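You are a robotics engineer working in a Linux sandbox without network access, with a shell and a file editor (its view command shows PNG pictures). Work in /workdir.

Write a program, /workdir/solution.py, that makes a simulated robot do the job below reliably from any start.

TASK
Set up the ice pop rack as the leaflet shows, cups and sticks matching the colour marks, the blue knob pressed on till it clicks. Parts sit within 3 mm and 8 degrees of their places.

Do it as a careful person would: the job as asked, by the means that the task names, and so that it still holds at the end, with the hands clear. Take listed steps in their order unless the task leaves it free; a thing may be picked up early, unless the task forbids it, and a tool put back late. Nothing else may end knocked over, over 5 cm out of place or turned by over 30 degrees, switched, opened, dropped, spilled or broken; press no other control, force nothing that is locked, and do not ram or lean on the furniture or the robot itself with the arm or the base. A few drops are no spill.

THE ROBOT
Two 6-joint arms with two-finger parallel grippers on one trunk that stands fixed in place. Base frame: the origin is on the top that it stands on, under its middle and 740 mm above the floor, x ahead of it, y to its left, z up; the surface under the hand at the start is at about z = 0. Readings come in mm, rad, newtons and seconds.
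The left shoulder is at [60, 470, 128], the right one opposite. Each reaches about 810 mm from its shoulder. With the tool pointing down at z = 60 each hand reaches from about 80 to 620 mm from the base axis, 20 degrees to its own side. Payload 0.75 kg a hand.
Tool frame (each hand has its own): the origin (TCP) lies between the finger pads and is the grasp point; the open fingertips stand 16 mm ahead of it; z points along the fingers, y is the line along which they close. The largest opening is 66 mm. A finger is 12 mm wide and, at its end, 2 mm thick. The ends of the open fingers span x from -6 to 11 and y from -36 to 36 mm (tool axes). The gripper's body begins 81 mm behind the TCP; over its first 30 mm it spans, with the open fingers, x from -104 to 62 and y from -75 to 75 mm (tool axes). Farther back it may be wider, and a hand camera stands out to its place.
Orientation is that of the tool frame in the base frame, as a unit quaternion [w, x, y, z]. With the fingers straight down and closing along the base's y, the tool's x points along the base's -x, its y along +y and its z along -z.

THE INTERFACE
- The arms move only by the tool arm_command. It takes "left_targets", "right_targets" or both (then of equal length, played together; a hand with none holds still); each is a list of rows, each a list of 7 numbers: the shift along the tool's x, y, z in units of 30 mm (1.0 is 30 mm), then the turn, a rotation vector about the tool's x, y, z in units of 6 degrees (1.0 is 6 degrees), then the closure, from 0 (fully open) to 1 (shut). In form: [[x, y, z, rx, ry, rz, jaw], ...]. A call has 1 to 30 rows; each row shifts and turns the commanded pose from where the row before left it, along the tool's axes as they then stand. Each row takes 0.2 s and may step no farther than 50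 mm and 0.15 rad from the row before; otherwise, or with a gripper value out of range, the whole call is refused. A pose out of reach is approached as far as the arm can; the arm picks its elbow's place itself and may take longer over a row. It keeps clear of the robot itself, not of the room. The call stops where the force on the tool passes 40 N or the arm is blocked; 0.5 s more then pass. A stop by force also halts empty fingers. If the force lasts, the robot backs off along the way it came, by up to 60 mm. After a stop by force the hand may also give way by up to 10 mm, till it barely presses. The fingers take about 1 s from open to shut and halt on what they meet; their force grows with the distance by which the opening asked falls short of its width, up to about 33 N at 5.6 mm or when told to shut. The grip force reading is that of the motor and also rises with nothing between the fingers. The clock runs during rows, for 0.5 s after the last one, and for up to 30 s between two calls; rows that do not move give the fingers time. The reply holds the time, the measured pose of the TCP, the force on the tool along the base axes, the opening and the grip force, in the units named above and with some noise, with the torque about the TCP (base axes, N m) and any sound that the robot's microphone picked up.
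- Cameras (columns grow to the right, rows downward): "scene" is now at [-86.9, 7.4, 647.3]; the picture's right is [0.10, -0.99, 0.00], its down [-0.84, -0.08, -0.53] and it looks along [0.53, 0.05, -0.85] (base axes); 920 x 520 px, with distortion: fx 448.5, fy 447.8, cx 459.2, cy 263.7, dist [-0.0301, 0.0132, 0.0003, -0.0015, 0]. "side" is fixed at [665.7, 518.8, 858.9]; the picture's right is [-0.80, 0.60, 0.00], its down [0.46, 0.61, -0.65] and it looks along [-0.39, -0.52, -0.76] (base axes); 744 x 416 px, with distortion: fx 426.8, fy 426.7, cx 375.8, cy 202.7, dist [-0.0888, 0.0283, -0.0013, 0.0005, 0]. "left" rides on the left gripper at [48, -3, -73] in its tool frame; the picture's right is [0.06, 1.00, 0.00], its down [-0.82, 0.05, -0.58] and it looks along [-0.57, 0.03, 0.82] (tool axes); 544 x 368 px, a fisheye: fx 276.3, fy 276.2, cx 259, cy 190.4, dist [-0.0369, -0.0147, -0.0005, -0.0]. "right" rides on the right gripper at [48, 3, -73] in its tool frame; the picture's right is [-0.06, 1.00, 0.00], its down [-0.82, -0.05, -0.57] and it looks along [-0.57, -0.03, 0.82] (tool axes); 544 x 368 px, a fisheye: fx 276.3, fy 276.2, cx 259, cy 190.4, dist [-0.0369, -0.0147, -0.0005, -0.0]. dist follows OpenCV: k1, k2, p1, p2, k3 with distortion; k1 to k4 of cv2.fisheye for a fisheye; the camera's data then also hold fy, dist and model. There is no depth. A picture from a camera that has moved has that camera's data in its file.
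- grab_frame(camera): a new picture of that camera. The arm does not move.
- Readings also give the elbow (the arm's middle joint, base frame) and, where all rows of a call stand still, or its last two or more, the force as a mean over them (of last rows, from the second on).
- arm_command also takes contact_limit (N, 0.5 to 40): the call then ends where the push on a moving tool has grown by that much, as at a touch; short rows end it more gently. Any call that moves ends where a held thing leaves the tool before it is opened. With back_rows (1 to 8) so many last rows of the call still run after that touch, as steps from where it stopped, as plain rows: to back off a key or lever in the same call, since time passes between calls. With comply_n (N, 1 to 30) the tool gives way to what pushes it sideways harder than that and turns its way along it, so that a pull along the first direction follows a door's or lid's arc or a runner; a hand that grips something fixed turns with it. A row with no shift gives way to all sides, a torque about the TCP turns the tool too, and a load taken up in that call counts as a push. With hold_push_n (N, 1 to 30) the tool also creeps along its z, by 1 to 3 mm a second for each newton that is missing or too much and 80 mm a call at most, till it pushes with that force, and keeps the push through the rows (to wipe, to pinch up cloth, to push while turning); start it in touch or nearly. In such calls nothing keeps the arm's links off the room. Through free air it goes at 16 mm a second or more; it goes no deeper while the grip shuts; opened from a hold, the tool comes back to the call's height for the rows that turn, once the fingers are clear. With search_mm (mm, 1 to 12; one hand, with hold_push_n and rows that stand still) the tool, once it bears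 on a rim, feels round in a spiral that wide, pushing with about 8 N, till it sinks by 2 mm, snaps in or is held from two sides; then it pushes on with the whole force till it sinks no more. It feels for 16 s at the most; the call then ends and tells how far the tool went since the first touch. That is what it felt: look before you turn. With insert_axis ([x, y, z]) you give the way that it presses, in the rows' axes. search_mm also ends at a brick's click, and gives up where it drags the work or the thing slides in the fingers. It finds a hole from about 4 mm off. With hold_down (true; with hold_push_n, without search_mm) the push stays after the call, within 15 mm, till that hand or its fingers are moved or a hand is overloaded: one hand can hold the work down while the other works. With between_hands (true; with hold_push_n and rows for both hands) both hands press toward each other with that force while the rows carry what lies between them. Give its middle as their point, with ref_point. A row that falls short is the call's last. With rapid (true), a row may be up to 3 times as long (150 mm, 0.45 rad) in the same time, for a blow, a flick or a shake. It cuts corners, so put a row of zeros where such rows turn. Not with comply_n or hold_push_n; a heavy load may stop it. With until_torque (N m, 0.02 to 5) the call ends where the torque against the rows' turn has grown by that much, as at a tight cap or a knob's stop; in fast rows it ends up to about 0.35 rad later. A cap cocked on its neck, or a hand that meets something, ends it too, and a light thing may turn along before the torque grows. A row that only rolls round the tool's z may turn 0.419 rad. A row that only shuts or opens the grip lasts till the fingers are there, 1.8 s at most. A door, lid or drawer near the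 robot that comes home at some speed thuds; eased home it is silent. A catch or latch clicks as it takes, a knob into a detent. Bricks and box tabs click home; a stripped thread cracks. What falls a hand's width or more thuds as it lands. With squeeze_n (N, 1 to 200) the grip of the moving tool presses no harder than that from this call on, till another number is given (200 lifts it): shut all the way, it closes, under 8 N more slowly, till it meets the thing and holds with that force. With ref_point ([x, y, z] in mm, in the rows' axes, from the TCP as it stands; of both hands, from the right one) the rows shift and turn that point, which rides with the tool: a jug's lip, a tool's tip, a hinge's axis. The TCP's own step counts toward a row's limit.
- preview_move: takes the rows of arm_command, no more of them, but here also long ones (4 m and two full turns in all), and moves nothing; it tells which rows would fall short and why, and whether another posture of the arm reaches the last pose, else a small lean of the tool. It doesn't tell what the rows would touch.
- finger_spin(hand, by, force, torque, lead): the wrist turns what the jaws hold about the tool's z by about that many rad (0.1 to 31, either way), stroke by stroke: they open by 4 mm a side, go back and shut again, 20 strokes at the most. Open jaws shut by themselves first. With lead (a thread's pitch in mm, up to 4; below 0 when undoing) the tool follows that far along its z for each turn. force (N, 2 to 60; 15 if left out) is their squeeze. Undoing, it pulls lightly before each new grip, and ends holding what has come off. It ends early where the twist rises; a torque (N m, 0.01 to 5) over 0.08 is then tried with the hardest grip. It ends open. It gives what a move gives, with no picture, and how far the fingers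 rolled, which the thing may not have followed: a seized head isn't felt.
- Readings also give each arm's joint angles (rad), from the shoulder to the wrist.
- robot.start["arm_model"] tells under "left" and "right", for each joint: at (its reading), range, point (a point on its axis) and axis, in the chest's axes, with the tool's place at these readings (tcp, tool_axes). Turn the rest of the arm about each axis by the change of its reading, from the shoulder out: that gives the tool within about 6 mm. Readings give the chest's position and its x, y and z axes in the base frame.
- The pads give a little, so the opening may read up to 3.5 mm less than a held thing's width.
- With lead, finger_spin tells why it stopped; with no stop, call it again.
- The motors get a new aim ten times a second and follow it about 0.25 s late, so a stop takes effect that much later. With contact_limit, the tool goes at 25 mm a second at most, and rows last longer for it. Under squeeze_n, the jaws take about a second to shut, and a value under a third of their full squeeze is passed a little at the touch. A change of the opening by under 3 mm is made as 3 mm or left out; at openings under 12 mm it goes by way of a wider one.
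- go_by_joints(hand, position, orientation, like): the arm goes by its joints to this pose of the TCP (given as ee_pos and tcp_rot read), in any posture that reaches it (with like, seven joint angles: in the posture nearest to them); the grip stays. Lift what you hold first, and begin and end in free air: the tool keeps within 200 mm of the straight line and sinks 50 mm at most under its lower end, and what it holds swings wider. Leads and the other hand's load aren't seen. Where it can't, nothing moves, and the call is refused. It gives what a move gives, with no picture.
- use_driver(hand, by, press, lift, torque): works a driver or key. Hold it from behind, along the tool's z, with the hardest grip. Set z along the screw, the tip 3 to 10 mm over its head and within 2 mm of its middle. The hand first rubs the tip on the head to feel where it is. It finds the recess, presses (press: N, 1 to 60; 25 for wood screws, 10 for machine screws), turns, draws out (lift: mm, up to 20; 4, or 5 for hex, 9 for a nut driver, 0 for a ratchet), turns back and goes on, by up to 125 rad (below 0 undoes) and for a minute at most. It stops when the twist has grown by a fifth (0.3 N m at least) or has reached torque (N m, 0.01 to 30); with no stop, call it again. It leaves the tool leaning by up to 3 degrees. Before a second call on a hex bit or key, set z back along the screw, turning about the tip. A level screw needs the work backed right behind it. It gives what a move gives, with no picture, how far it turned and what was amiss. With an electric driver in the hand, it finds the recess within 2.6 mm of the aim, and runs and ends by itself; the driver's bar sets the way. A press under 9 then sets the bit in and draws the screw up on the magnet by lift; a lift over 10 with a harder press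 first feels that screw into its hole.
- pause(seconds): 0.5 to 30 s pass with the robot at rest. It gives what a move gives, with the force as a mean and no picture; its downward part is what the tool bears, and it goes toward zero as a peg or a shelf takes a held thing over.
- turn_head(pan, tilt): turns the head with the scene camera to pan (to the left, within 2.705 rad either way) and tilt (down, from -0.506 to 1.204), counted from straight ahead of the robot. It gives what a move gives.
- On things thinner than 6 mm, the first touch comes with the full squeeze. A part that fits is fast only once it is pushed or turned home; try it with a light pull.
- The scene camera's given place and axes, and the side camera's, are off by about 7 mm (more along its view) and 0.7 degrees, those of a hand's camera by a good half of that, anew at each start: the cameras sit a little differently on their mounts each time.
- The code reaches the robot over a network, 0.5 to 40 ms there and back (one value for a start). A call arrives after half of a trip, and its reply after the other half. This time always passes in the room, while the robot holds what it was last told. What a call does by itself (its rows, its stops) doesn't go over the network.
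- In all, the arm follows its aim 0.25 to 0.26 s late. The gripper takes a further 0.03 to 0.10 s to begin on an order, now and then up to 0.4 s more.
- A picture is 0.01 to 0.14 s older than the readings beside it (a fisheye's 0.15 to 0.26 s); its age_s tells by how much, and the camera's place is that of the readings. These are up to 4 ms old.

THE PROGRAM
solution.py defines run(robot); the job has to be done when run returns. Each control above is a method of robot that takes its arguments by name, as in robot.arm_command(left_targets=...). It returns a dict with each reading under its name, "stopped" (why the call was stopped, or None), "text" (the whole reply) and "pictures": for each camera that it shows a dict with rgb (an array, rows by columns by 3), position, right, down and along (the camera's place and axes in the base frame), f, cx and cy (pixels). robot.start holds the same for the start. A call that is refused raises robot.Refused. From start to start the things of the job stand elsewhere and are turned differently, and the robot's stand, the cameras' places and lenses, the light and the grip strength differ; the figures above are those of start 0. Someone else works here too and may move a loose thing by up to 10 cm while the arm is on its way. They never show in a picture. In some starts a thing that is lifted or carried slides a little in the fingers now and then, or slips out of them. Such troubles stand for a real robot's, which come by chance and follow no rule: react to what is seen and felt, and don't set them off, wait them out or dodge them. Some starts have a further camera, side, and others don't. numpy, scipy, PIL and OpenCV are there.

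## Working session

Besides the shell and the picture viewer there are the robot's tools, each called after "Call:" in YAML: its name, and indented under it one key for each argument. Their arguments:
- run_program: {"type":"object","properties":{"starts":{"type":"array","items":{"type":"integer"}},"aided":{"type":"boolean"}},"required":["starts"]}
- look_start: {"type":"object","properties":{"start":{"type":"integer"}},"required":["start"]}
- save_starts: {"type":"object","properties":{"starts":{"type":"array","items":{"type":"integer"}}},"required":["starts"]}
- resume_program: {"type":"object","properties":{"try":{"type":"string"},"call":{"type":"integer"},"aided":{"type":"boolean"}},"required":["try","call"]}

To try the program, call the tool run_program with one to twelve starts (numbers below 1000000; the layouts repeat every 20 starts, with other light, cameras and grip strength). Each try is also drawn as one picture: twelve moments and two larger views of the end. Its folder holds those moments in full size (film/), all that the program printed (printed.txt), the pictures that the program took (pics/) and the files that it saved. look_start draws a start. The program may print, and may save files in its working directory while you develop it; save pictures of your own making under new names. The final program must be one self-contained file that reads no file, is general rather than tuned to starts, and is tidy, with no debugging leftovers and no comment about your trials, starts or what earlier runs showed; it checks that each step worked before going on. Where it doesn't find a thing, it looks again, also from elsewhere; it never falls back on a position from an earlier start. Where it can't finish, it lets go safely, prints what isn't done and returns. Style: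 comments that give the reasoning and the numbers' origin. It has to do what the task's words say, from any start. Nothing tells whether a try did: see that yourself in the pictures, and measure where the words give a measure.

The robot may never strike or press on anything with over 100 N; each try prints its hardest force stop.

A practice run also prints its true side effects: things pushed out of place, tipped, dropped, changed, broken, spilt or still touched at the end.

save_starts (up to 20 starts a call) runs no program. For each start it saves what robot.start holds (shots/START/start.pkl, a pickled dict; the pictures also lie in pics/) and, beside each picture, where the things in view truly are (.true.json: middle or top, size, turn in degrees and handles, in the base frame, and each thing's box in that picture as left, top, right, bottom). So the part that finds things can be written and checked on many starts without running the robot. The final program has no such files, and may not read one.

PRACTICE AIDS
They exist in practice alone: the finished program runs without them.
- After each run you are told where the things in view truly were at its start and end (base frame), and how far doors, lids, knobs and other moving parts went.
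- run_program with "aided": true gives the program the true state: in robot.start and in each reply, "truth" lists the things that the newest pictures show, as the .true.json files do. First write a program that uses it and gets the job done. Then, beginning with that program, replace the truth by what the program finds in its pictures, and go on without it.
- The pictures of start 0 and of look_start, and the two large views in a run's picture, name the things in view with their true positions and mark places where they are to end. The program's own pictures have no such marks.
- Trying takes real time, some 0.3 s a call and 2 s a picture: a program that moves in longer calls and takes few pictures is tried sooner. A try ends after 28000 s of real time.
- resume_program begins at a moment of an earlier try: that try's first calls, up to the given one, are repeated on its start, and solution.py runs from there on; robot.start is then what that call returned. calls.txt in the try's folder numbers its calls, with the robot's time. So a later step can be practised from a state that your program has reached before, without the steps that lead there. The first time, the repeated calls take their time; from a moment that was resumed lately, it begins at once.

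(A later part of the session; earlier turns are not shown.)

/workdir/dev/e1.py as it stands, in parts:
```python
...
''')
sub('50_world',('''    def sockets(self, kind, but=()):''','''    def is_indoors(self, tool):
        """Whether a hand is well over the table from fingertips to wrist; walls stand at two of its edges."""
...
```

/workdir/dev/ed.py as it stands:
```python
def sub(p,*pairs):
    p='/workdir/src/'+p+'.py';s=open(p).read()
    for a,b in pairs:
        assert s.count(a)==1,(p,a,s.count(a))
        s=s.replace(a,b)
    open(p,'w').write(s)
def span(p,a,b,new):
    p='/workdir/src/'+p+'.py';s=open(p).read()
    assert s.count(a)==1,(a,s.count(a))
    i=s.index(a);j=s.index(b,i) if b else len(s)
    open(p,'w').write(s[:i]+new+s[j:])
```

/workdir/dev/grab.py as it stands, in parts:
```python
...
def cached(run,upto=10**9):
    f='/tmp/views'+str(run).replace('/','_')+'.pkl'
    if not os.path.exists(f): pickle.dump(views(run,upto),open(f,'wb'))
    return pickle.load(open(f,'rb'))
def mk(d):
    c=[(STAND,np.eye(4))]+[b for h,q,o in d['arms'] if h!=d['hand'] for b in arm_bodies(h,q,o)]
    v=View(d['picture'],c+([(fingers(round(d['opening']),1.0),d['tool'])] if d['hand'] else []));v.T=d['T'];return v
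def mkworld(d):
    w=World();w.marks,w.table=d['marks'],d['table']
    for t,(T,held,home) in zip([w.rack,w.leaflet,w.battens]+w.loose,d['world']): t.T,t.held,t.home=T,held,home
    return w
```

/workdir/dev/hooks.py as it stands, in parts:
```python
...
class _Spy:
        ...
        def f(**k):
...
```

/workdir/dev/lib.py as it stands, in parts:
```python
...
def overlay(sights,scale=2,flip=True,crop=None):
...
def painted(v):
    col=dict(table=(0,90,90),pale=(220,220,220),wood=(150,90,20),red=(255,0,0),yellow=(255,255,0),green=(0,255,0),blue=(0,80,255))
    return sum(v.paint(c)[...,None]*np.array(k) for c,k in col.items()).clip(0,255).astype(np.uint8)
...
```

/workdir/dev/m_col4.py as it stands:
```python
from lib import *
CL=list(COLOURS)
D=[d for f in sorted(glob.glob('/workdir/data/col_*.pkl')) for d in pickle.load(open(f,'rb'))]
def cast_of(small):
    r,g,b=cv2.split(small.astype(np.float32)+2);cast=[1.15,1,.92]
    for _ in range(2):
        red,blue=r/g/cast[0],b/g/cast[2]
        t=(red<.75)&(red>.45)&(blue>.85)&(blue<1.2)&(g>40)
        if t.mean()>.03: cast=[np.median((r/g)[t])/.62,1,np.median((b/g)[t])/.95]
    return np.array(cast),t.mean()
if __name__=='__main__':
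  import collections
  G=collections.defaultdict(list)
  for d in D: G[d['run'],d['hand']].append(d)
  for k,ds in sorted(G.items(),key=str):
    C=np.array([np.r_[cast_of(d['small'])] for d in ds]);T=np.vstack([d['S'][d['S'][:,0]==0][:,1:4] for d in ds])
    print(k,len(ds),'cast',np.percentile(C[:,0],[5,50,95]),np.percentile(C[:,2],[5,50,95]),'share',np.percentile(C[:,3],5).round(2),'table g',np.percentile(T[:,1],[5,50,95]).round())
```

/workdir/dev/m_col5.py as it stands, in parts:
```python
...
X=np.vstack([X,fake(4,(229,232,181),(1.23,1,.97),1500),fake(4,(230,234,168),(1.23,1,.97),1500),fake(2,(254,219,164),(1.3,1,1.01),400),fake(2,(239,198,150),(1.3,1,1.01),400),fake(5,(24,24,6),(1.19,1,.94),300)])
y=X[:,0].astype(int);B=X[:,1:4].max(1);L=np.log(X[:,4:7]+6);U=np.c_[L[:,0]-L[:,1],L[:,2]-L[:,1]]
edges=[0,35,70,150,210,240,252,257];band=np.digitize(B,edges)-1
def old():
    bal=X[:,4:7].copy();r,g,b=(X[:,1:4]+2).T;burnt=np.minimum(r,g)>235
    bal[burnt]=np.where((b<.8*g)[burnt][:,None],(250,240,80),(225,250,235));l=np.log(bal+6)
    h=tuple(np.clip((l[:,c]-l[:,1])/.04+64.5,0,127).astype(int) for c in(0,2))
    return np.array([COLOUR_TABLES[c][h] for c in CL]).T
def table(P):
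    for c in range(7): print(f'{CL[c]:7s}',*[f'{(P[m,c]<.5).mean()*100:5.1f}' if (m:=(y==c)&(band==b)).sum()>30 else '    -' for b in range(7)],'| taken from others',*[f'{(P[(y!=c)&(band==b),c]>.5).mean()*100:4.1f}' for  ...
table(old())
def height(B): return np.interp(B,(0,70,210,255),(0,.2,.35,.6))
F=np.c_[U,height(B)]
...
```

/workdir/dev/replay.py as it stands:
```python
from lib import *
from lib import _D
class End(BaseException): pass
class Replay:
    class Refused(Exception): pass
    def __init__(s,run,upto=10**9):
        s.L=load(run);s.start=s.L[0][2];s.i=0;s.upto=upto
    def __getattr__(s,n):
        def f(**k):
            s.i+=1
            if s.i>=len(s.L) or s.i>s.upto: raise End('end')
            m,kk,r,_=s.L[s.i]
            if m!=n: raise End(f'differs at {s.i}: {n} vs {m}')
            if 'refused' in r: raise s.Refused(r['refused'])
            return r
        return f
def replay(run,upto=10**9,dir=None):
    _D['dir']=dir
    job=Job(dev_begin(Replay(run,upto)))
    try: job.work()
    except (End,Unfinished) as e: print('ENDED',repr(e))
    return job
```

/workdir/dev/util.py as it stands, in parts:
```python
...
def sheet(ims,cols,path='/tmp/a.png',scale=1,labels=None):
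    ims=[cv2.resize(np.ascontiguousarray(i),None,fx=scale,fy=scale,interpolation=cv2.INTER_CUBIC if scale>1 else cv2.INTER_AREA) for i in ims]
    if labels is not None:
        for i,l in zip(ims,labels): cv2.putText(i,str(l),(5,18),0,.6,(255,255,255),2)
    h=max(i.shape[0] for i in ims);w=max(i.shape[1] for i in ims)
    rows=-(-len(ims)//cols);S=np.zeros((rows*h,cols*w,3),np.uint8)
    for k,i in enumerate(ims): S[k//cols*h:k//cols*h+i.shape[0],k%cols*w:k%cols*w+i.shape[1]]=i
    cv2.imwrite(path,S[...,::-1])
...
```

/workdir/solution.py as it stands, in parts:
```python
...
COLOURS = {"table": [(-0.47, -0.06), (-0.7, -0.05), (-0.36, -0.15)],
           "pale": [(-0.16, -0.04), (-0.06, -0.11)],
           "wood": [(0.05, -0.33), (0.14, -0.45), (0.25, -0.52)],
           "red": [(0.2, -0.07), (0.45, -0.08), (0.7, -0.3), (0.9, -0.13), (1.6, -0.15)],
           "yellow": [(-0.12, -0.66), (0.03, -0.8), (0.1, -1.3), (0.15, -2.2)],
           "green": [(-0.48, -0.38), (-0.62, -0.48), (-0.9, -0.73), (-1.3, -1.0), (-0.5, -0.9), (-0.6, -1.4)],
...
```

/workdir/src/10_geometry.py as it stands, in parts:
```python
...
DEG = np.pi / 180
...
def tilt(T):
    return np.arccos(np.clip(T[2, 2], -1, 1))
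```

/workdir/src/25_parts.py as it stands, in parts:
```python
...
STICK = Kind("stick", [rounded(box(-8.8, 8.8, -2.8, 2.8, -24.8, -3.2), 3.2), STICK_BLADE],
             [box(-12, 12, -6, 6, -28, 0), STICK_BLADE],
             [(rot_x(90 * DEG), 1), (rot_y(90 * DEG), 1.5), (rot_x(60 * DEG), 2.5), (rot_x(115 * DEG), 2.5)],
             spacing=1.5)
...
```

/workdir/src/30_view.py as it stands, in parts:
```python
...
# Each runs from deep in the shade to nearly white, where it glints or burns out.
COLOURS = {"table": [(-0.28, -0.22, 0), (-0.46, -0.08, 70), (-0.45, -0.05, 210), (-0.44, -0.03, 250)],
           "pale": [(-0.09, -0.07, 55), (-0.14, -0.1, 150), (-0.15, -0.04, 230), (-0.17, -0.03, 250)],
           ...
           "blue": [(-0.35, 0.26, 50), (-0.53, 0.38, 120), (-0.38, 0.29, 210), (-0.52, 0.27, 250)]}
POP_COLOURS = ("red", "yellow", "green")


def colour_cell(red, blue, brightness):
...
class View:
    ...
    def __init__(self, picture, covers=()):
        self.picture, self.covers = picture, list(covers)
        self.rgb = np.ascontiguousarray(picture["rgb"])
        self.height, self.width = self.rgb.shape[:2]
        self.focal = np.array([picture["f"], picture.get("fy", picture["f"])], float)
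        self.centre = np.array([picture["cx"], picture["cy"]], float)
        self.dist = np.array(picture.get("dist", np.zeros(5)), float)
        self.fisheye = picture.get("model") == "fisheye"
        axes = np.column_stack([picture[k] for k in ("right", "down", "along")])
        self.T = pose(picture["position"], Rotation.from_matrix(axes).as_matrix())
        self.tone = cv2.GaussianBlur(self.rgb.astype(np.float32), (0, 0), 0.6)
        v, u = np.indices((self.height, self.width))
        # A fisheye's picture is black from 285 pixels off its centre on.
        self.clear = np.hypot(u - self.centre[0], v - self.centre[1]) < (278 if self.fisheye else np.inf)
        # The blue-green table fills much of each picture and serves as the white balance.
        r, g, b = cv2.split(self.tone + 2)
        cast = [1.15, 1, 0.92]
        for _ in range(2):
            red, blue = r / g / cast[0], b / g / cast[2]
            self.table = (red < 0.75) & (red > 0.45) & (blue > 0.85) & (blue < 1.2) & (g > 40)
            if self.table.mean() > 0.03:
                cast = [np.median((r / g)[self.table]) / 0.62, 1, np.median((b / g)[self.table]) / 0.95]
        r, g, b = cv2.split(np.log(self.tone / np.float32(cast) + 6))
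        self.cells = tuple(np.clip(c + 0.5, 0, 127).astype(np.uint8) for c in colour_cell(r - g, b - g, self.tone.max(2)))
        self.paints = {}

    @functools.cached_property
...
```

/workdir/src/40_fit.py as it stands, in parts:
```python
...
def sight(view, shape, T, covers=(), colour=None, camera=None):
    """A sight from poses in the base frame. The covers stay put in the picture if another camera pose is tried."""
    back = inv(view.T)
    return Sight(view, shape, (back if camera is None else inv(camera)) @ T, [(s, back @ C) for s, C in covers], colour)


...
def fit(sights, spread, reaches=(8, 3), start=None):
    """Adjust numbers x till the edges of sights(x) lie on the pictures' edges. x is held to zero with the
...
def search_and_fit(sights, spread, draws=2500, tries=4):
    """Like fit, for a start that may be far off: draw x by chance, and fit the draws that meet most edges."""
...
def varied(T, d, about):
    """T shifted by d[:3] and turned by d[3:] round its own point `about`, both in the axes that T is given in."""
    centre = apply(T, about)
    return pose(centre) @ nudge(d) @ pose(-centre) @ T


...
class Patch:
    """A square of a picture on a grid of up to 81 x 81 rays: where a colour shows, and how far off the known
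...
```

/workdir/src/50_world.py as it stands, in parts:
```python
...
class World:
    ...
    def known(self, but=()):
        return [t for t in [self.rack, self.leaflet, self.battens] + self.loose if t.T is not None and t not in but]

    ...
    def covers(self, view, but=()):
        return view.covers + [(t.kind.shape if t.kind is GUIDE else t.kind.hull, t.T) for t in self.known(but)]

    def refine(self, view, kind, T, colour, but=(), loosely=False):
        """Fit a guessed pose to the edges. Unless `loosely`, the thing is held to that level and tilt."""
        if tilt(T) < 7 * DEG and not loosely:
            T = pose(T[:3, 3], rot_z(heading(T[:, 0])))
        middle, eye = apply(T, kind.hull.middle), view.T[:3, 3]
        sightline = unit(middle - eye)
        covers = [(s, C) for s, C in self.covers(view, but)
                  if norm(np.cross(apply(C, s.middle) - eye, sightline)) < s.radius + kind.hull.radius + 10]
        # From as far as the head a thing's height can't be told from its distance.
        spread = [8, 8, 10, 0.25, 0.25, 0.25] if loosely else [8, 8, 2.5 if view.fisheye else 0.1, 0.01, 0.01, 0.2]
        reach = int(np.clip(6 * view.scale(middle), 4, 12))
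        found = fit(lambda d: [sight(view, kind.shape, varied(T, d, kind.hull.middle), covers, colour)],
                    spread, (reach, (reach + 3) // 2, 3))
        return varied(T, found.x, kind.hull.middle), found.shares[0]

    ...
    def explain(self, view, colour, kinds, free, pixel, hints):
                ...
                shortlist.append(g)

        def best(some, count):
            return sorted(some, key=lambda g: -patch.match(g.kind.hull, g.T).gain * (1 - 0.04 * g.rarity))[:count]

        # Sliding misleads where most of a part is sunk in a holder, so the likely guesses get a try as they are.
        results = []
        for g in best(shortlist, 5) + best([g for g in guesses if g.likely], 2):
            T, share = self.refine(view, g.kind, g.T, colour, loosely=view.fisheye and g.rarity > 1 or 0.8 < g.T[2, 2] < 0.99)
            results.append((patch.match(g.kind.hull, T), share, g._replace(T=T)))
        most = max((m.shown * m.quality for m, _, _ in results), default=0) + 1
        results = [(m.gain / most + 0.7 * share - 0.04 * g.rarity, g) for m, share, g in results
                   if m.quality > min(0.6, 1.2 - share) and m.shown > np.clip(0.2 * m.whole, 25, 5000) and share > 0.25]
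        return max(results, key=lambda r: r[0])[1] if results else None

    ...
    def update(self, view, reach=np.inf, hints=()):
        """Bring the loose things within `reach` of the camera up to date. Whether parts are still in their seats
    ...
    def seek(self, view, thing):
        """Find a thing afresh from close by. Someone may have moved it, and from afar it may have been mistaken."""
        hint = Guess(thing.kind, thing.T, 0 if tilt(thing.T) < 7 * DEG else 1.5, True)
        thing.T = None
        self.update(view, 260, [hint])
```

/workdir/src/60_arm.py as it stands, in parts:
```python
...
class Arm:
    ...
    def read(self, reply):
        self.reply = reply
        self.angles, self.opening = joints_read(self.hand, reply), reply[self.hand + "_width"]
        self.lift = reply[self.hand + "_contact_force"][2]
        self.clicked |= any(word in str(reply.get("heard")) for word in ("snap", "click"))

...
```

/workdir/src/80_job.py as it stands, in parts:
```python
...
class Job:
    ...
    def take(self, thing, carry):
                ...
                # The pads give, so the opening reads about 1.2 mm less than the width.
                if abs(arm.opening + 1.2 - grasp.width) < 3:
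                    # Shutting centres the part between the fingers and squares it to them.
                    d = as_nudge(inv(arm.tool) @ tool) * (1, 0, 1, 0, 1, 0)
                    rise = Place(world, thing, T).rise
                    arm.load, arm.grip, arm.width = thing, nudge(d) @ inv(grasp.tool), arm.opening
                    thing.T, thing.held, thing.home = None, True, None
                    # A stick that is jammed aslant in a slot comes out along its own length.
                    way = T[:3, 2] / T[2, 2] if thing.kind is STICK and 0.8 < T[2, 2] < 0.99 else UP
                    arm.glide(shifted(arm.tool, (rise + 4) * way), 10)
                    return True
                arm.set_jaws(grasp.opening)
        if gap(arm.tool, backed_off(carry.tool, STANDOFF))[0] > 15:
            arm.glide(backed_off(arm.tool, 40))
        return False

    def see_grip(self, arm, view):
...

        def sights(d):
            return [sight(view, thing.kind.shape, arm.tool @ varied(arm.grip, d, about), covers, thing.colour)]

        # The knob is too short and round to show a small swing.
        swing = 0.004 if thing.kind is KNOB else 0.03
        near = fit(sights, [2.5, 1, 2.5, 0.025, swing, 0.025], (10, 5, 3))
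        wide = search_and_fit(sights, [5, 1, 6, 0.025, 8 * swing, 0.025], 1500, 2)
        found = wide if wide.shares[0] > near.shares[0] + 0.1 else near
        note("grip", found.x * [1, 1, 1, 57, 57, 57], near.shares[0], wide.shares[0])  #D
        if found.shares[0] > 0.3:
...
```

```bash
cd /workdir; cat > dev/t_one.py <<'EOF'
# python t_one.py RUN/START:CALL ... : redo a hover search, print the candidates, draw the result
from grab import *
ims=[]
orf=World.refine
def rf(s,view,kind,T,colour,but=(),loosely=False):
    r=orf(s,view,kind,T,colour,but,loosely);global last;last=(kind,T,r,colour);return r
World.refine=rf
om=Patch.match;last=None
def m(s,shape,T):
    r=om(s,shape,T)
    if last and T is last[2][0] and (last[3]==thing.colour or '-a' in sys.argv): print('  ',last[0].name,last[1][:3,3],round(tilt(last[1])/DEG),'->',T[:3,3],round(tilt(T)/DEG),'share %.2f'%last[2][1],'whole %d shown %d gain %d q %.2f'%r)
    return r
Patch.match=m
for a in sys.argv[1:]:
    if ':' not in a: continue
    run,n=a.split(':');d=cached(run)[int(n)];v=mk(d);w=mkworld(d);thing=w.loose[d['handled']];print(a,thing,thing.T[:3,3],round(tilt(thing.T)/DEG))
    w.seek(v,thing) if d['caller']=='take' else w.update(v)
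    print('  =>',None if thing.T is None else (thing.T[:3,3],round(tilt(thing.T)/DEG)))
    p=painted(v);ims+=[overlay([sight(v,t.kind.shape,t.T,w.covers(v,[t]),None) for t in w.known()],1),p[::-1,::-1] if v.fisheye else p]
sheet(ims,4 if len(ims)>4 else 2)
EOF
dev/py t_one.py 22/70:251 16/33:53 19/44:21 19/51:186; dev/py t_one.py -a 22/75:138 | grep "guide\|=>";  dev/py t_one.py 22/70:251 16/33:53 19/44:21 19/51:186 22/75:138 22/76:106 >/dev/null; grep "^\[21 " runs/019_start44/notes.txt;  grep "^\[186 " runs/019_start51/notes.txt
```

```text
22/70:251 the guide [274.55 -89.39  20.71] 0
   guide [ 340.53 -311.03   22.  ] 0 -> [ 340.53 -311.03   22.  ] 0 share 0.00 whole 25493 shown 0 gain 0 q 0.00
   guide [ 165.6  -240.89   22.  ] 0 -> [ 165.6  -240.89   22.  ] 0 share 0.00 whole 24384 shown 0 gain 0 q 0.00
   guide [ -8722.35 -86610.37  86355.48] 0 -> [ -8722.35 -86610.37  86355.48] 0 share 0.00 whole 158 shown 0 gain 0 q 0.00
   guide [ -8722.35 -86610.37  86355.48] 0 -> [ -8722.35 -86610.37  86355.48] 0 share 0.00 whole 158 shown 0 gain 0 q 0.00
   guide [ 255.08 -186.09    8.  ] 0 -> [ 269.86 -205.63   22.3 ] 1 share 0.20 whole 58428 shown 19317 gain -4536 q 0.29
   guide [274.55 -89.39  20.71] 0 -> [275.1  -91.09  24.04] 1 share 0.47 whole 218831 shown 27868 gain -4650 q 0.41
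   guide [380.31 -59.48  94.  ] 0 -> [382.41 -70.48  93.08] 0 share 0.10 whole 28251 shown 259 gain -169 q -0.02
   guide [274.01 -95.84  20.71] 0 -> [274.89 -95.41  24.56] 0 share 0.35 whole 177935 shown 28511 gain -4454 q 0.42
   guide [288.59   3.84   8.  ] 0 -> [290.41   7.69   8.91] 0 share 0.04 whole 74388 shown 5961 gain -5190 q -0.14
   guide [294.78 -13.3   22.  ] 0 -> [296.77 -11.1   22.56] 0 share 0.05 whole 87736 shown 9071 gain -6399 q 0.09
   guide [279.99   4.79   8.  ] 0 -> [281.26   6.19   6.48] 0 share 0.03 whole 131799 shown 12182 gain -9481 q 0.03
   guide [381.15 -47.4   94.  ] 0 -> [384.7  -46.3   92.35] 0 share 0.06 whole 24623 shown 518 gain -425 q -0.03
   guide [274.55 -89.39  20.71] 0 -> [275.1  -91.09  24.04] 1 share 0.47 whole 177676 shown 28381 gain -4351 q 0.42
   guide [-61690.37 105424.59   1232.45] 0 -> [-61690.37 105424.59   1232.45] 0 share 0.00 whole 129 shown 0 gain 0 q 0.00
   guide [85525.59 87676.38  2496.26] 0 -> [85525.59 87676.38  2496.26] 0 share 0.00 whole 129 shown 0 gain 0 q 0.00
   guide [-70621.11  99651.77    707.27] 0 -> [-70621.11  99651.77    707.27] 0 share 0.00 whole 129 shown 0 gain 0 q 0.00
   guide [370.22 -60.91  94.  ] 0 -> [368.   -64.28  93.28] 0 share 0.14 whole 33695 shown 907 gain -917 q -0.04
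   guide [274.01 -95.84  20.71] 0 -> [274.89 -95.41  24.56] 0 share 0.35 whole 90328 shown 29029 gain -4625 q 0.41
   guide [381.15 -47.4   94.  ] 0 -> [384.7  -46.3   92.35] 0 share 0.06 whole 24234 shown 518 gain -495 q -0.05
   guide [274.55 -89.39  20.71] 0 -> [275.1  -91.09  24.04] 1 share 0.47 whole 89421 shown 28770 gain -4615 q 0.41
   guide [409.62 -26.56  94.  ] 0 -> [410.96 -29.71  92.59] 0 share 0.18 whole 16199 shown 259 gain -247 q -0.02
   guide [ 274.72 -142.6     8.  ] 0 -> [ 273.06 -134.54   24.3 ] 0 share 0.26 whole 98881 shown 27085 gain -4757 q 0.38
   guide [274.01 -95.84  20.71] 0 -> [274.89 -95.41  24.56] 0 share 0.35 whole 101473 shown 29288 gain -4531 q 0.42
   guide [ 258.26 -147.6     8.  ] 0 -> [ 271.34 -172.45   23.54] 1 share 0.23 whole 90199 shown 24234 gain -4700 q 0.35
   guide [ 258.74 -141.46    8.  ] 0 -> [ 272.52 -146.5    24.25] 0 share 0.23 whole 97326 shown 26437 gain -4827 q 0.36
   guide [381.15 -47.4   94.  ] 0 -> [384.7  -46.3   92.35] 0 share 0.06 whole 25530 shown 388 gain -381 q -0.04
   guide [274.55 -89.39  20.71] 0 -> [275.1  -91.09  24.04] 1 share 0.47 whole 100307 shown 29029 gain -4338 q 0.42
   guide [-57508.5  107689.46   4453.45] 0 -> [-57508.5  107689.46   4453.45] 0 share 0.00 whole 129 shown 0 gain 0 q 0.00
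   guide [-62330.84 105045.99   1241.74] 0 -> [-62330.84 105045.99   1241.74] 0 share 0.00 whole 129 shown 0 gain 0 q 0.00
   guide [ 53080.04 125194.44  10664.08] 0 -> [ 53080.04 125194.44  10664.08] 0 share 0.00 whole 129 shown 0 gain 0 q 0.00
   guide [ 21020.52 120349.89   6137.01] 0 -> [ 21020.52 120349.89   6137.01] 0 share 0.00 whole 129 shown 0 gain 0 q 0.00
   guide [-62330.84 105045.99   1241.74] 0 -> [-62330.84 105045.99   1241.74] 0 share 0.00 whole 129 shown 0 gain 0 q 0.00
   guide [381.15 -47.4   94.  ] 0 -> [384.7  -46.3   92.35] 0 share 0.06 whole 25530 shown 388 gain -388 q -0.02
   guide [274.55 -89.39  20.71] 0 -> [275.1  -91.09  24.04] 1 share 0.47 whole 89032 shown 29029 gain -5175 q 0.41
   guide [-51476.85 118772.87  42449.39] 0 -> [-51476.85 118772.87  42449.39] 0 share 0.00 whole 129 shown 0 gain 0 q 0.00
   guide [-61260.89 114844.26  40148.58] 0 -> [-61260.89 114844.26  40148.58] 0 share 0.00 whole 129 shown 0 gain 0 q 0.00
   guide [-66443.56 113357.54  35856.89] 0 -> [-66443.56 113357.54  35856.89] 0 share 0.00 whole 129 shown 0 gain 0 q 0.00
   guide [-62926.78  96300.92  41250.82] 0 -> [-62926.78  96300.92  41250.82] 0 share 0.00 whole 129 shown 0 gain 0 q 0.00
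   guide [-67484.57  94641.85  37696.47] 0 -> [-67484.57  94641.85  37696.47] 0 share 0.00 whole 129 shown 0 gain 0 q 0.00
   guide [381.15 -47.4   94.  ] 0 -> [384.7  -46.3   92.35] 0 share 0.06 whole 24752 shown 647 gain -541 q -0.02
   guide [274.55 -89.39  20.71] 0 -> [275.1  -91.09  24.04] 1 share 0.47 whole 103288 shown 28251 gain -5104 q 0.40
   guide [-60861.67 113651.37  43987.82] 0 -> [-60861.67 113651.37  43987.82] 0 share 0.00 whole 129 shown 0 gain 0 q 0.00
   guide [-67388.57 115438.54  26060.04] 0 -> [-67388.57 115438.54  26060.04] 0 share 0.00 whole 129 shown 0 gain 0 q 0.00
   guide [-63184.9   97369.52  38220.09] 0 -> [-63184.9   97369.52  38220.09] 0 share 0.00 whole 129 shown 0 gain 0 q 0.00
   guide [-65136.74 101402.11  20029.32] 0 -> [-65136.74 101402.11  20029.32] 0 share 0.00 whole 129 shown 0 gain 0 q 0.00
   guide [-65771.96 101939.87  14370.76] 0 -> [-65771.96 101939.87  14370.76] 0 share 0.00 whole 129 shown 0 gain 0 q 0.00
   guide [381.15 -47.4   94.  ] 0 -> [384.7  -46.3   92.35] 0 share 0.06 whole 24882 shown 518 gain -518 q -0.02
   guide [274.55 -89.39  20.71] 0 -> [275.1  -91.09  24.04] 1 share 0.47 whole 95642 shown 27344 gain -4928 q 0.41
   guide [361.04 -62.26  94.  ] 0 -> [363.58 -61.22  91.95] 0 share 0.16 whole 42068 shown 934 gain -844 q -0.02
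   guide [ 260.37 -148.58    8.  ] 0 -> [ 271.51 -168.1    24.05] 0 share 0.27 whole 100698 shown 23104 gain -5179 q 0.34
   guide [274.   -95.94  20.71] 0 -> [274.89 -95.43  24.56] 0 share 0.35 whole 112050 shown 27244 gain -4975 q 0.40
   guide [ 276.36 -149.85    8.  ] 0 -> [ 271.7  -163.66   24.13] 0 share 0.27 whole 104304 shown 23772 gain -5073 q 0.35
   guide [ 272.9  -179.94   22.  ] 0 -> [ 270.56 -188.63   24.27] 0 share 0.26 whole 61166 shown 21101 gain -4775 q 0.32
   guide [381.15 -47.4   94.  ] 0 -> [384.7  -46.3   92.35] 0 share 0.06 whole 27511 shown 667 gain -553 q -0.02
   guide [274.55 -89.39  20.71] 0 -> [275.1  -91.09  24.04] 1 share 0.47 whole 112317 shown 27244 gain -4975 q 0.40
   guide [92569.66 69576.9  40227.95] 0 -> [92569.66 69576.9  40227.95] 0 share 0.00 whole 129 shown 0 gain 0 q 0.00
   guide [92569.66 69576.9  40227.95] 0 -> [92569.66 69576.9  40227.95] 0 share 0.00 whole 129 shown 0 gain 0 q 0.00
   guide [75461.05 96228.13  6846.97] 0 -> [75461.05 96228.13  6846.97] 0 share 0.00 whole 129 shown 0 gain 0 q 0.00
   guide [380.31 -59.48  94.  ] 0 -> [382.41 -70.48  93.08] 0 share 0.10 whole 27992 shown 388 gain -398 q -0.02
   guide [278.72 -62.78   8.  ] 0 -> [275.12 -91.02  23.88] 1 share 0.46 whole 91494 shown 27733 gain -4286 q 0.42
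   guide [381.15 -47.4   94.  ] 0 -> [384.7  -46.3   92.35] 0 share 0.06 whole 25141 shown 518 gain -518 q -0.02
   guide [274.55 -89.39  20.71] 0 -> [275.1  -91.09  24.04] 1 share 0.47 whole 91624 shown 27863 gain -4328 q 0.42
   guide [-84590.78 102564.45  29443.  ] 0 -> [-84590.78 102564.45  29443.  ] 0 share 0.00 whole 129 shown 0 gain 0 q 0.00
   guide [-81092.49 107600.08  19639.47] 0 -> [-81092.49 107600.08  19639.47] 0 share 0.00 whole 129 shown 0 gain 0 q 0.00
   guide [-77390.52 111527.89  10482.28] 0 -> [-77390.52 111527.89  10482.28] 0 share 0.00 whole 129 shown 0 gain 0 q 0.00
   guide [-82350.16  80750.58  40336.1 ] 0 -> [-82350.16  80750.58  40336.1 ] 0 share 0.00 whole 129 shown 0 gain 0 q 0.00
   guide [-80361.65  88847.57  23898.74] 0 -> [-80361.65  88847.57  23898.74] 0 share 0.00 whole 129 shown 0 gain 0 q 0.00
   guide [381.15 -47.4   94.  ] 0 -> [384.7  -46.3   92.35] 0 share 0.06 whole 26437 shown 388 gain -399 q -0.08
   guide [274.55 -89.39  20.71] 0 -> [275.1  -91.09  24.04] 1 share 0.47 whole 93698 shown 27992 gain -4170 q 0.41
   guide [274.02 -95.64  20.71] 0 -> [275.11 -91.09  24.04] 1 share 0.47 whole 90711 shown 28575 gain -4647 q 0.41
   guide [ 262.83 -138.71    8.  ] 0 -> [ 273.05 -134.53   24.32] 0 share 0.26 whole 89860 shown 26508 gain -5168 q 0.37
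   guide [ 258.   -132.54    8.  ] 0 -> [ 257.51 -132.85    7.9 ] 0 share 0.00 whole 50949 shown 13132 gain -7235 q 0.17
   guide [ 268.57 -133.17    8.  ] 0 -> [ 269.04 -132.92    8.02] 0 share 0.01 whole 67486 shown 11551 gain -5430 q 0.30
   guide [ 262.05 -161.96   22.  ] 0 -> [ 271.65 -163.73   24.63] 0 share 0.27 whole 89495 shown 24562 gain -4741 q 0.34
   guide [274.55 -89.39  20.71] 0 -> [275.1  -91.09  24.04] 1 share 0.47 whole 90711 shown 28575 gain -4647 q 0.41
  => None
16/33:53 the yellow cup [138.81 249.72  74.  ] 0
   cup [136.36 253.32   0.  ] 180 -> [133.06 251.97   7.54] 178 share 0.32 whole 4852 shown 4852 gain 1413 q 0.65
   cup [134.39 252.01   0.  ] 180 -> [131.35 250.13   3.37] 176 share 0.21 whole 4300 shown 4300 gain 1420 q 0.69
   cup [161.91 271.06  27.38] 83 -> [161.69 272.06  23.53] 83 share 0.28 whole 4753 shown 4753 gain 1483 q 0.70
   cup [137.75 251.31   0.  ] 180 -> [133.03 252.09   9.02] 173 share 0.58 whole 4003 shown 4003 gain 2072 q 0.69
   cup [140.18 247.73  74.  ] 0 -> [137.9  248.2   73.68] 0 share 0.47 whole 6607 shown 6607 gain 772 q 0.62
   cup [138.81 249.72  74.  ] 0 -> [137.9  248.19  73.71] 0 share 0.47 whole 6621 shown 6621 gain 779 q 0.62
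  => (array([133.03, 252.09,   9.02]), 173)
19/44:21 the red cup [258.48 193.92  64.59] 30
   cup [291.86 193.66  27.38] 83 -> [295.77 193.85  24.27] 82 share 0.23 whole 6752 shown 5889 gain 4765 q 0.97
   cup [251.24 141.9   17.45] 83 -> [246.47 146.24  22.95] 83 share 0.50 whole 7459 shown 6752 gain 4453 q 0.97
   cup [309.01 186.23  17.45] 83 -> [307.03 187.21  21.01] 84 share 0.32 whole 7145 shown 6360 gain 5180 q 0.98
   cup [299.46 187.83  27.38] 83 -> [302.17 190.34  26.44] 83 share 0.31 whole 7066 shown 6281 gain 4758 q 0.98
   cup [296.33 187.82  17.45] 83 -> [294.51 189.84  20.68] 83 share 0.20 whole 7145 shown 6124 gain 4651 q 0.97
   cup [258.48 193.92  64.59] 30 -> [264.26 188.72  58.95] 51 share 0.34 whole 6124 shown 5417 gain 4138 q 0.97
   cup [223.8  244.72  77.24] 1 -> [224.18 245.15  77.61] 0 share 0.09 whole 10600 shown 3611 gain -3609 q -0.07
  => (array([246.47, 146.24,  22.95]), 83)
19/51:186 the red cup [369.49 151.89  64.63] 22
   cup [359.27 142.34  74.89] 25 -> [362.18 145.39  75.07] 24 share 0.49 whole 6726 shown 6672 gain 6149 q 0.97
   cup [403.52 120.19  17.45] 83 -> [402.39 120.27  16.11] 83 share 0.35 whole 6349 shown 6241 gain 4993 q 0.97
   cup [330.07 120.19  17.45] 83 -> [329.24 120.09  16.95] 83 share 0.35 whole 6833 shown 6672 gain 5117 q 0.95
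   cup [365.66 144.77  74.  ] 0 -> [364.97 145.31  76.29] 2 share 0.55 whole 7479 shown 6941 gain 5738 q 0.97
   cup [365.66 144.77  74.  ] 0 -> [364.92 145.28  76.25] 2 share 0.55 whole 7479 shown 6941 gain 5738 q 0.97
   cup [369.49 151.89  64.63] 22 -> [371.65 150.75  71.77] 25 share 0.42 whole 6403 shown 6295 gain 1053 q 0.76
   cup [386.59 191.23  78.22] 0 -> [383.51 191.    89.81] 0 share 0.11 whole 9416 shown 8071 gain -8064 q -0.05
  => (array([364.97, 145.31,  76.29]), 2)
  => (array([128.03,  88.36,  77.29]), 1)
[21 93s] hover [266.25 176.48  38.06] tilt 31
[21 93s] seen off by [-3.44 -0.08  1.33 -1.23  2.56 -1.73]
[186 332s] hover [364.47 134.36  37.59] tilt 16
[186 332s] seen off by [-4.45 -7.74 -1.38  6.66  1.04  0.24]
```

View /tmp/a.png

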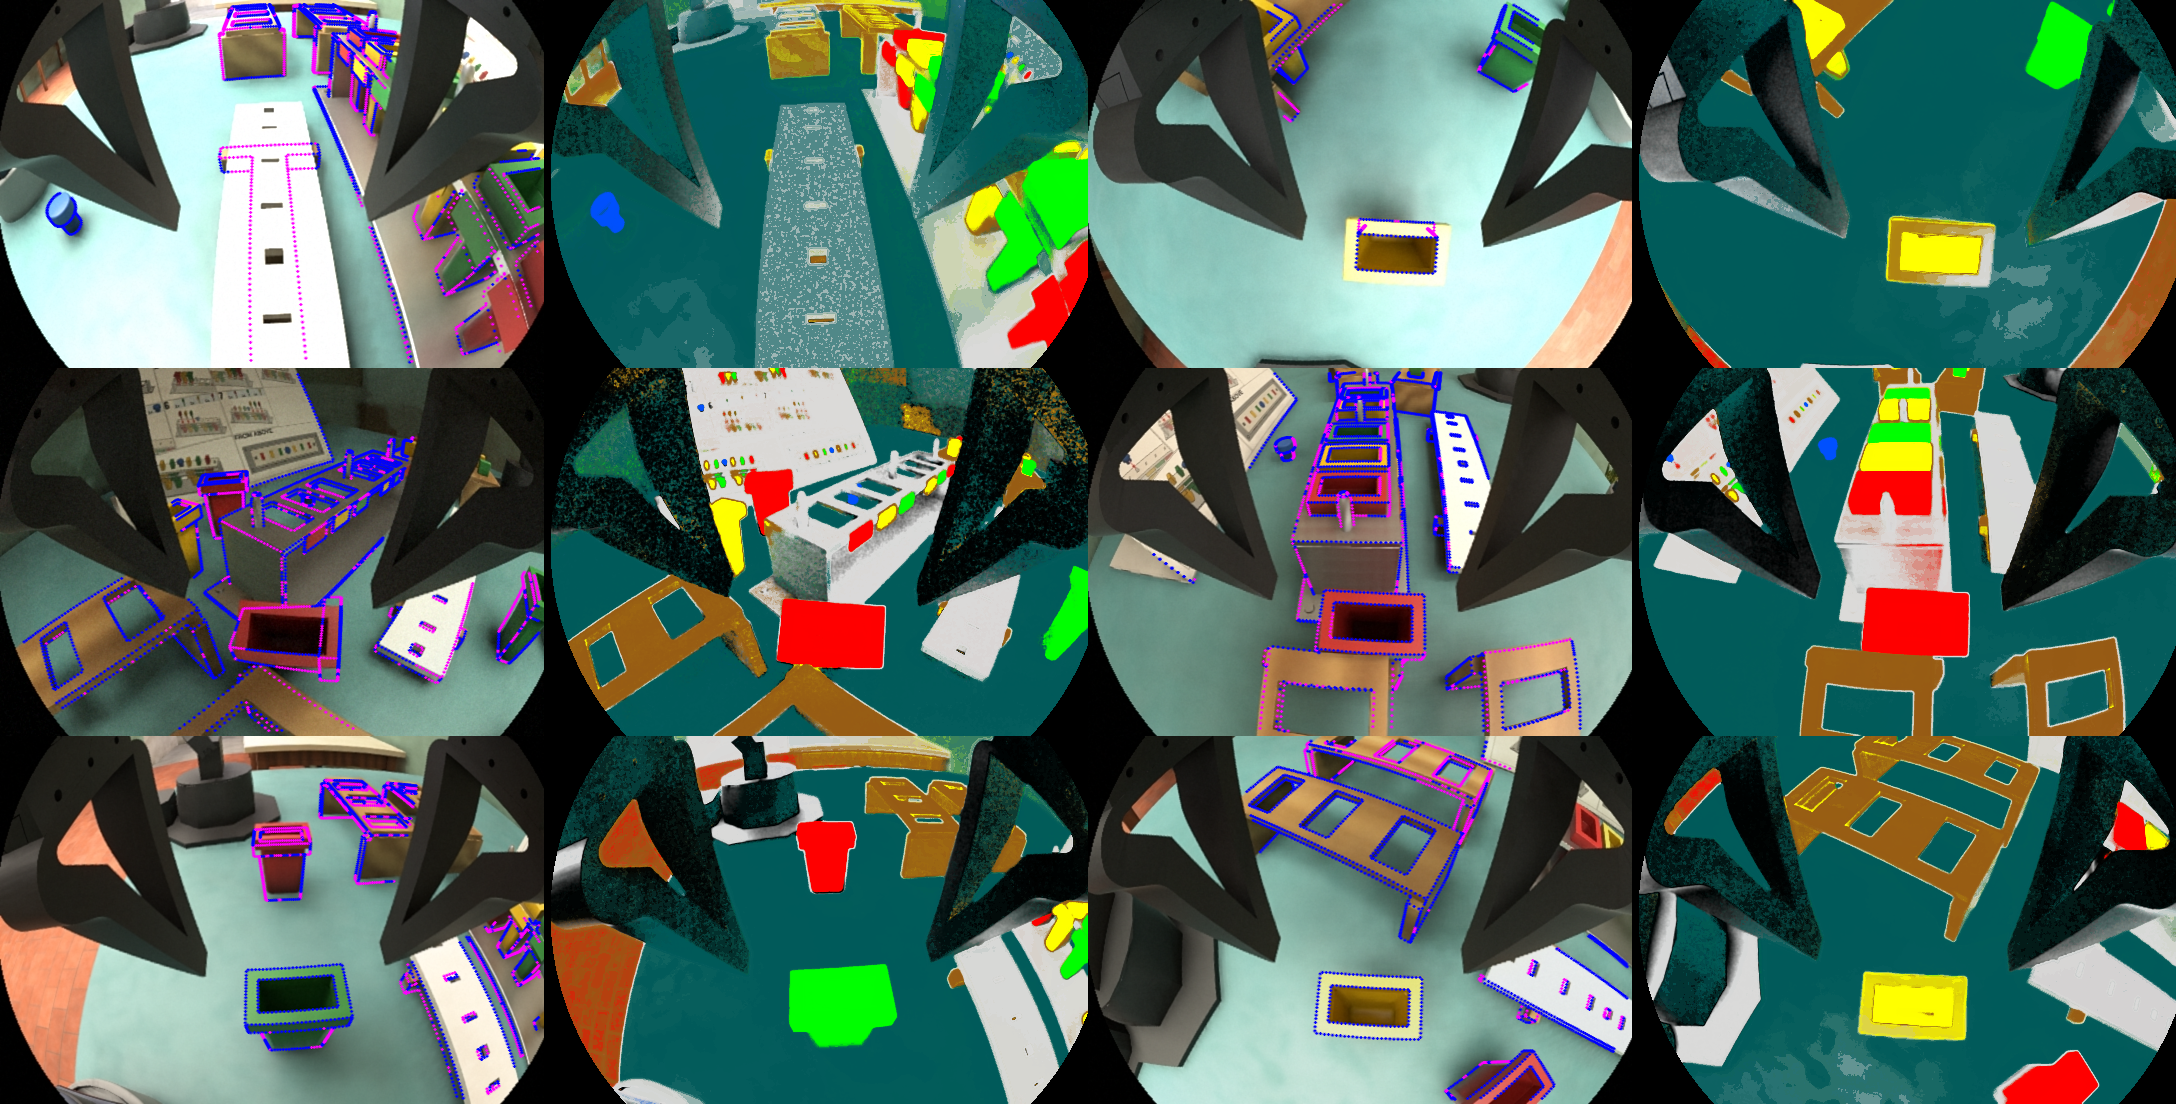

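```bash
cd /workdir; python - <<'EOF'
s=open('/workdir/dev/m_col4.py').read()
s=s.replace("&(g>40)\n","&(g>40)&(g<240)\n")
open('/workdir/dev/m_col4.py','w').write(s)
s=open('/workdir/dev/m_col5.py').read()
a=s.index("CL=list");b=s.index("y=X[:,0].astype(int);B=")
s=s[:a]+'''from m_col4 import D,cast_of
CL=list(COLOURS);rng=np.random.default_rng(0)
def bal(r,cast): return r/(cast+(np.array([1.2,1,1])-cast)*np.clip((r-235)/15,0,1))
X=np.vstack([np.c_[d['S'][:,:4],bal(d['S'][:,1:4],cast_of(d['small'])[0])] for d in D])
X[(X[:,0]==0)&(X[:,1]>245)&(X[:,3]<200),0]=2
X=X[~((X[:,0]>=3)&(X[:,1:4].min(1)>222))&~((X[:,0]==2)&(X[:,2]>240))&~((X[:,0]==0)&(X[:,1]>243))]
def fake(c,rgb,cast,n,lo=.9):
    r=np.array(rgb)*rng.uniform(lo,1.06,(n,1))+rng.normal(0,2,(n,3));r=r.clip(0,255);return np.c_[np.full(n,c),r,bal(r,np.array(cast))]
X=np.vstack([X,fake(4,(229,232,181),(1.23,1,.97),1500),fake(4,(230,234,168),(1.23,1,.97),1500),fake(4,(262,262,200),(1.23,1,.97),1500,.95),fake(2,(254,219,164),(1.3,1,1.01),400),fake(2,(239,198,150),(1.3,1,1.01),400),fake(5,(24,24,6),(1.19,1,.94),300)])
'''+s[b:]
a=s.index("def old():");b=s.index("def table(P)")
s=s[:a]+s[b:].replace("table(old())\n","")
open('/workdir/dev/m_col5.py','w').write(s)
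EOF
dev/py m_col5.py | tail -15
```

```text
table    15.3   1.5   0.0   0.0   0.2   0.5   8.4 | taken from others  0.8  0.2  0.1  0.1  0.0  0.0  0.0
pale     66.7  16.0   0.6   0.3   0.0   0.0   0.0 | taken from others  0.2  0.2  0.1  0.0  0.2  0.4  3.1
wood     17.9   5.1   0.7   0.2   0.9   0.0   1.0 | taken from others  1.5  0.6  0.2  0.1  0.1  0.1  0.1
red       0.6   0.8   0.4   0.7   0.8   5.9   0.9 | taken from others  0.0  0.0  0.0  0.0  0.0  0.0  0.0
yellow   10.0   2.7   0.8   1.1   2.1   0.5   2.1 | taken from others  1.1  0.2  0.0  0.0  0.0  0.0  0.0
green     3.6   0.5   0.2   0.2   1.0   0.0  15.2 | taken from others  0.1  0.0  0.0  0.0  0.0  0.0  0.0
blue      0.9   1.3   0.4   0.7   0.0   0.0   5.3 | taken from others  0.0  0.0  0.0  0.0  0.0  0.0  0.0
"table": [(-0.28, -0.22, 5), (-0.46, -0.08, 70), (-0.44, -0.05, 210), (-0.38, -0.02, 255)]
"pale": [(-0.1, -0.07, 55), (-0.14, -0.1, 145), (-0.15, -0.05, 230), (-0.13, -0.02, 245)]
"wood": [(-0.16, -0.41, 40), (0.04, -0.47, 65), (0.1, -0.43, 200), (0.03, -0.32, 215), (-0.01, -0.31, 250)]
"red": [(1.23, -0.1, 40), (0.49, -0.09, 95), (0.81, -0.15, 175), (0.09, 0.04, 240), (0.47, -0.06, 245)]
"yellow": [(0.27, -1.06, 30), (0.18, -1.64, 90), (0.01, -0.78, 110), (0.04, -1.21, 215), (-0.26, -0.3, 235), (-0.14, -0.66, 245), (-0.0, -0.94, 245), (-0.24, -0.27, 255)]
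"green": [(-1.0, -0.96, 30), (-0.45, -0.88, 30), (-0.41, -0.41, 50), (-0.54, -0.46, 55), (-0.82, -0.69, 75), (-0.69, -0.53, 140), (-0.53, -0.38, 220)]
"blue": [(-0.35, 0.26, 50), (-0.52, 0.39, 120), (-0.38, 0.29, 215), (-0.43, 0.27, 250)]
```

```bash
cd /workdir; cat > dev/_e.py <<'EOF'
from ed import *
span('30_view','COLOURS = {"table"',"POP_COLOURS =",'''COLOURS = {"table": [(-0.28, -0.22, 5), (-0.46, -0.08, 70), (-0.44, -0.05, 210), (-0.38, -0.02, 255)],
           "pale": [(-0.1, -0.07, 55), (-0.14, -0.1, 145), (-0.15, -0.05, 230), (-0.13, -0.02, 245)],
           "wood": [(-0.16, -0.41, 40), (0.04, -0.47, 65), (0.1, -0.43, 200), (0.03, -0.32, 215), (-0.01, -0.31, 250)],
           "red": [(1.23, -0.1, 40), (0.49, -0.09, 95), (0.81, -0.15, 175), (0.15, -0.02, 240), (0.47, -0.06, 245)],
           "yellow": [(0.27, -1.06, 30), (0.18, -1.64, 90), (0.01, -0.78, 110), (0.04, -1.21, 215), (-0.26, -0.3, 235),
                      (-0.14, -0.66, 245), (0, -0.94, 245), (-0.22, -0.27, 255)],
           "green": [(-1, -0.96, 30), (-0.45, -0.88, 30), (-0.41, -0.41, 50), (-0.54, -0.46, 55), (-0.82, -0.69, 75),
                     (-0.69, -0.53, 140), (-0.53, -0.38, 220), (-0.48, -0.3, 255)],
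           "blue": [(-0.35, 0.26, 50), (-0.52, 0.39, 120), (-0.38, 0.29, 215), (-0.43, 0.27, 250)]}
''')
span('30_view',"        # The blue-green table fills","        self.cells =",'''        # The blue-green table fills much of each picture and serves as the white balance.
        r, g, b = cv2.split(self.tone + 2)
        cast = USUAL_CAST
        for _ in range(2):
            red, blue = r / g / cast[0], b / g / cast[2]
            self.table = (red < 0.75) & (red > 0.45) & (blue > 0.82) & (blue < 1.18) & (g > 40)
            if (white := self.table & (g < 240)).mean() > 0.03:
                cast = np.float32([np.median((r / g)[white]) / 0.62, 1, np.median((b / g)[white]) / 0.95])
        # A channel that is burnt out reads the same under any cast.
        cast = cast + (USUAL_CAST - cast) * np.clip((self.tone - 235) / 15, 0, 1)
        r, g, b = cv2.split(np.log(self.tone / cast + 6))
''')
sub('30_view',('POP_COLOURS = ("red", "yellow", "green")\n','POP_COLOURS = ("red", "yellow", "green")\nUSUAL_CAST = np.float32([1.2, 1, 1])   # of the lamps and cameras, in red, green and blue\n'))
sub('50_world',('''        found = fit(lambda d: [sight(view, kind.shape, varied(T, d, kind.hull.middle), covers, colour)],
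                    spread, (reach, (reach + 3) // 2, 3))
''','''
        def sights(d):
            return [sight(view, kind.shape, varied(T, d, kind.hull.middle), covers, colour)]

        found = fit(sights, spread, (reach, (reach + 3) // 2, 3))
        if view.fisheye and leans(T) and found.shares[0] < 0.7:
            # How far a part leans is no more than a guess, till it is seen from close by.
            found = max(found, search_and_fit(sights, [5, 5, 3, 0.12, 0.12, 0.12], 3000), key=lambda f: f.shares[0])
'''),
("or 0.8 < g.T[2, 2] < 0.99)","or leans(g.T))"))
sub('10_geometry',('''    return np.arccos(np.clip(T[2, 2], -1, 1))
''','''    return np.arccos(np.clip(T[2, 2], -1, 1))


def leans(T):
    """Whether a part stands aslant, as it can only against something."""
    return 8 * DEG < tilt(T) < 40 * DEG
'''))
sub('80_job',("thing.kind is STICK and 0.8 < T[2, 2] < 0.99 else","thing.kind is STICK and leans(T) else"))
EOF
dev/py _e.py; time dev/py t_one.py 22/70:251 16/33:53 19/44:21 19/51:186 22/76:106 | grep "=>\|:"
```

```text
22/70:251 the guide [274.55 -89.39  20.71] 0
  => (array([275.1 , -91.17,  24.22]), 1)
16/33:53 the yellow cup [138.81 249.72  74.  ] 0
  => (array([137.9 , 248.18,  73.8 ]), 0)
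19/44:21 the red cup [258.48 193.92  64.59] 30
  => (array([255.39, 192.21,  69.64]), 31)
19/51:186 the red cup [369.49 151.89  64.63] 22
  => (array([364.61, 144.33,  73.23]), 15)
22/76:106 the yellow cup [172.06 256.58  74.  ] 0
  => (array([170.76, 254.28,  74.59]), 0)
real	0m3.318s
user	0m3.158s
sys	0m0.172s
```

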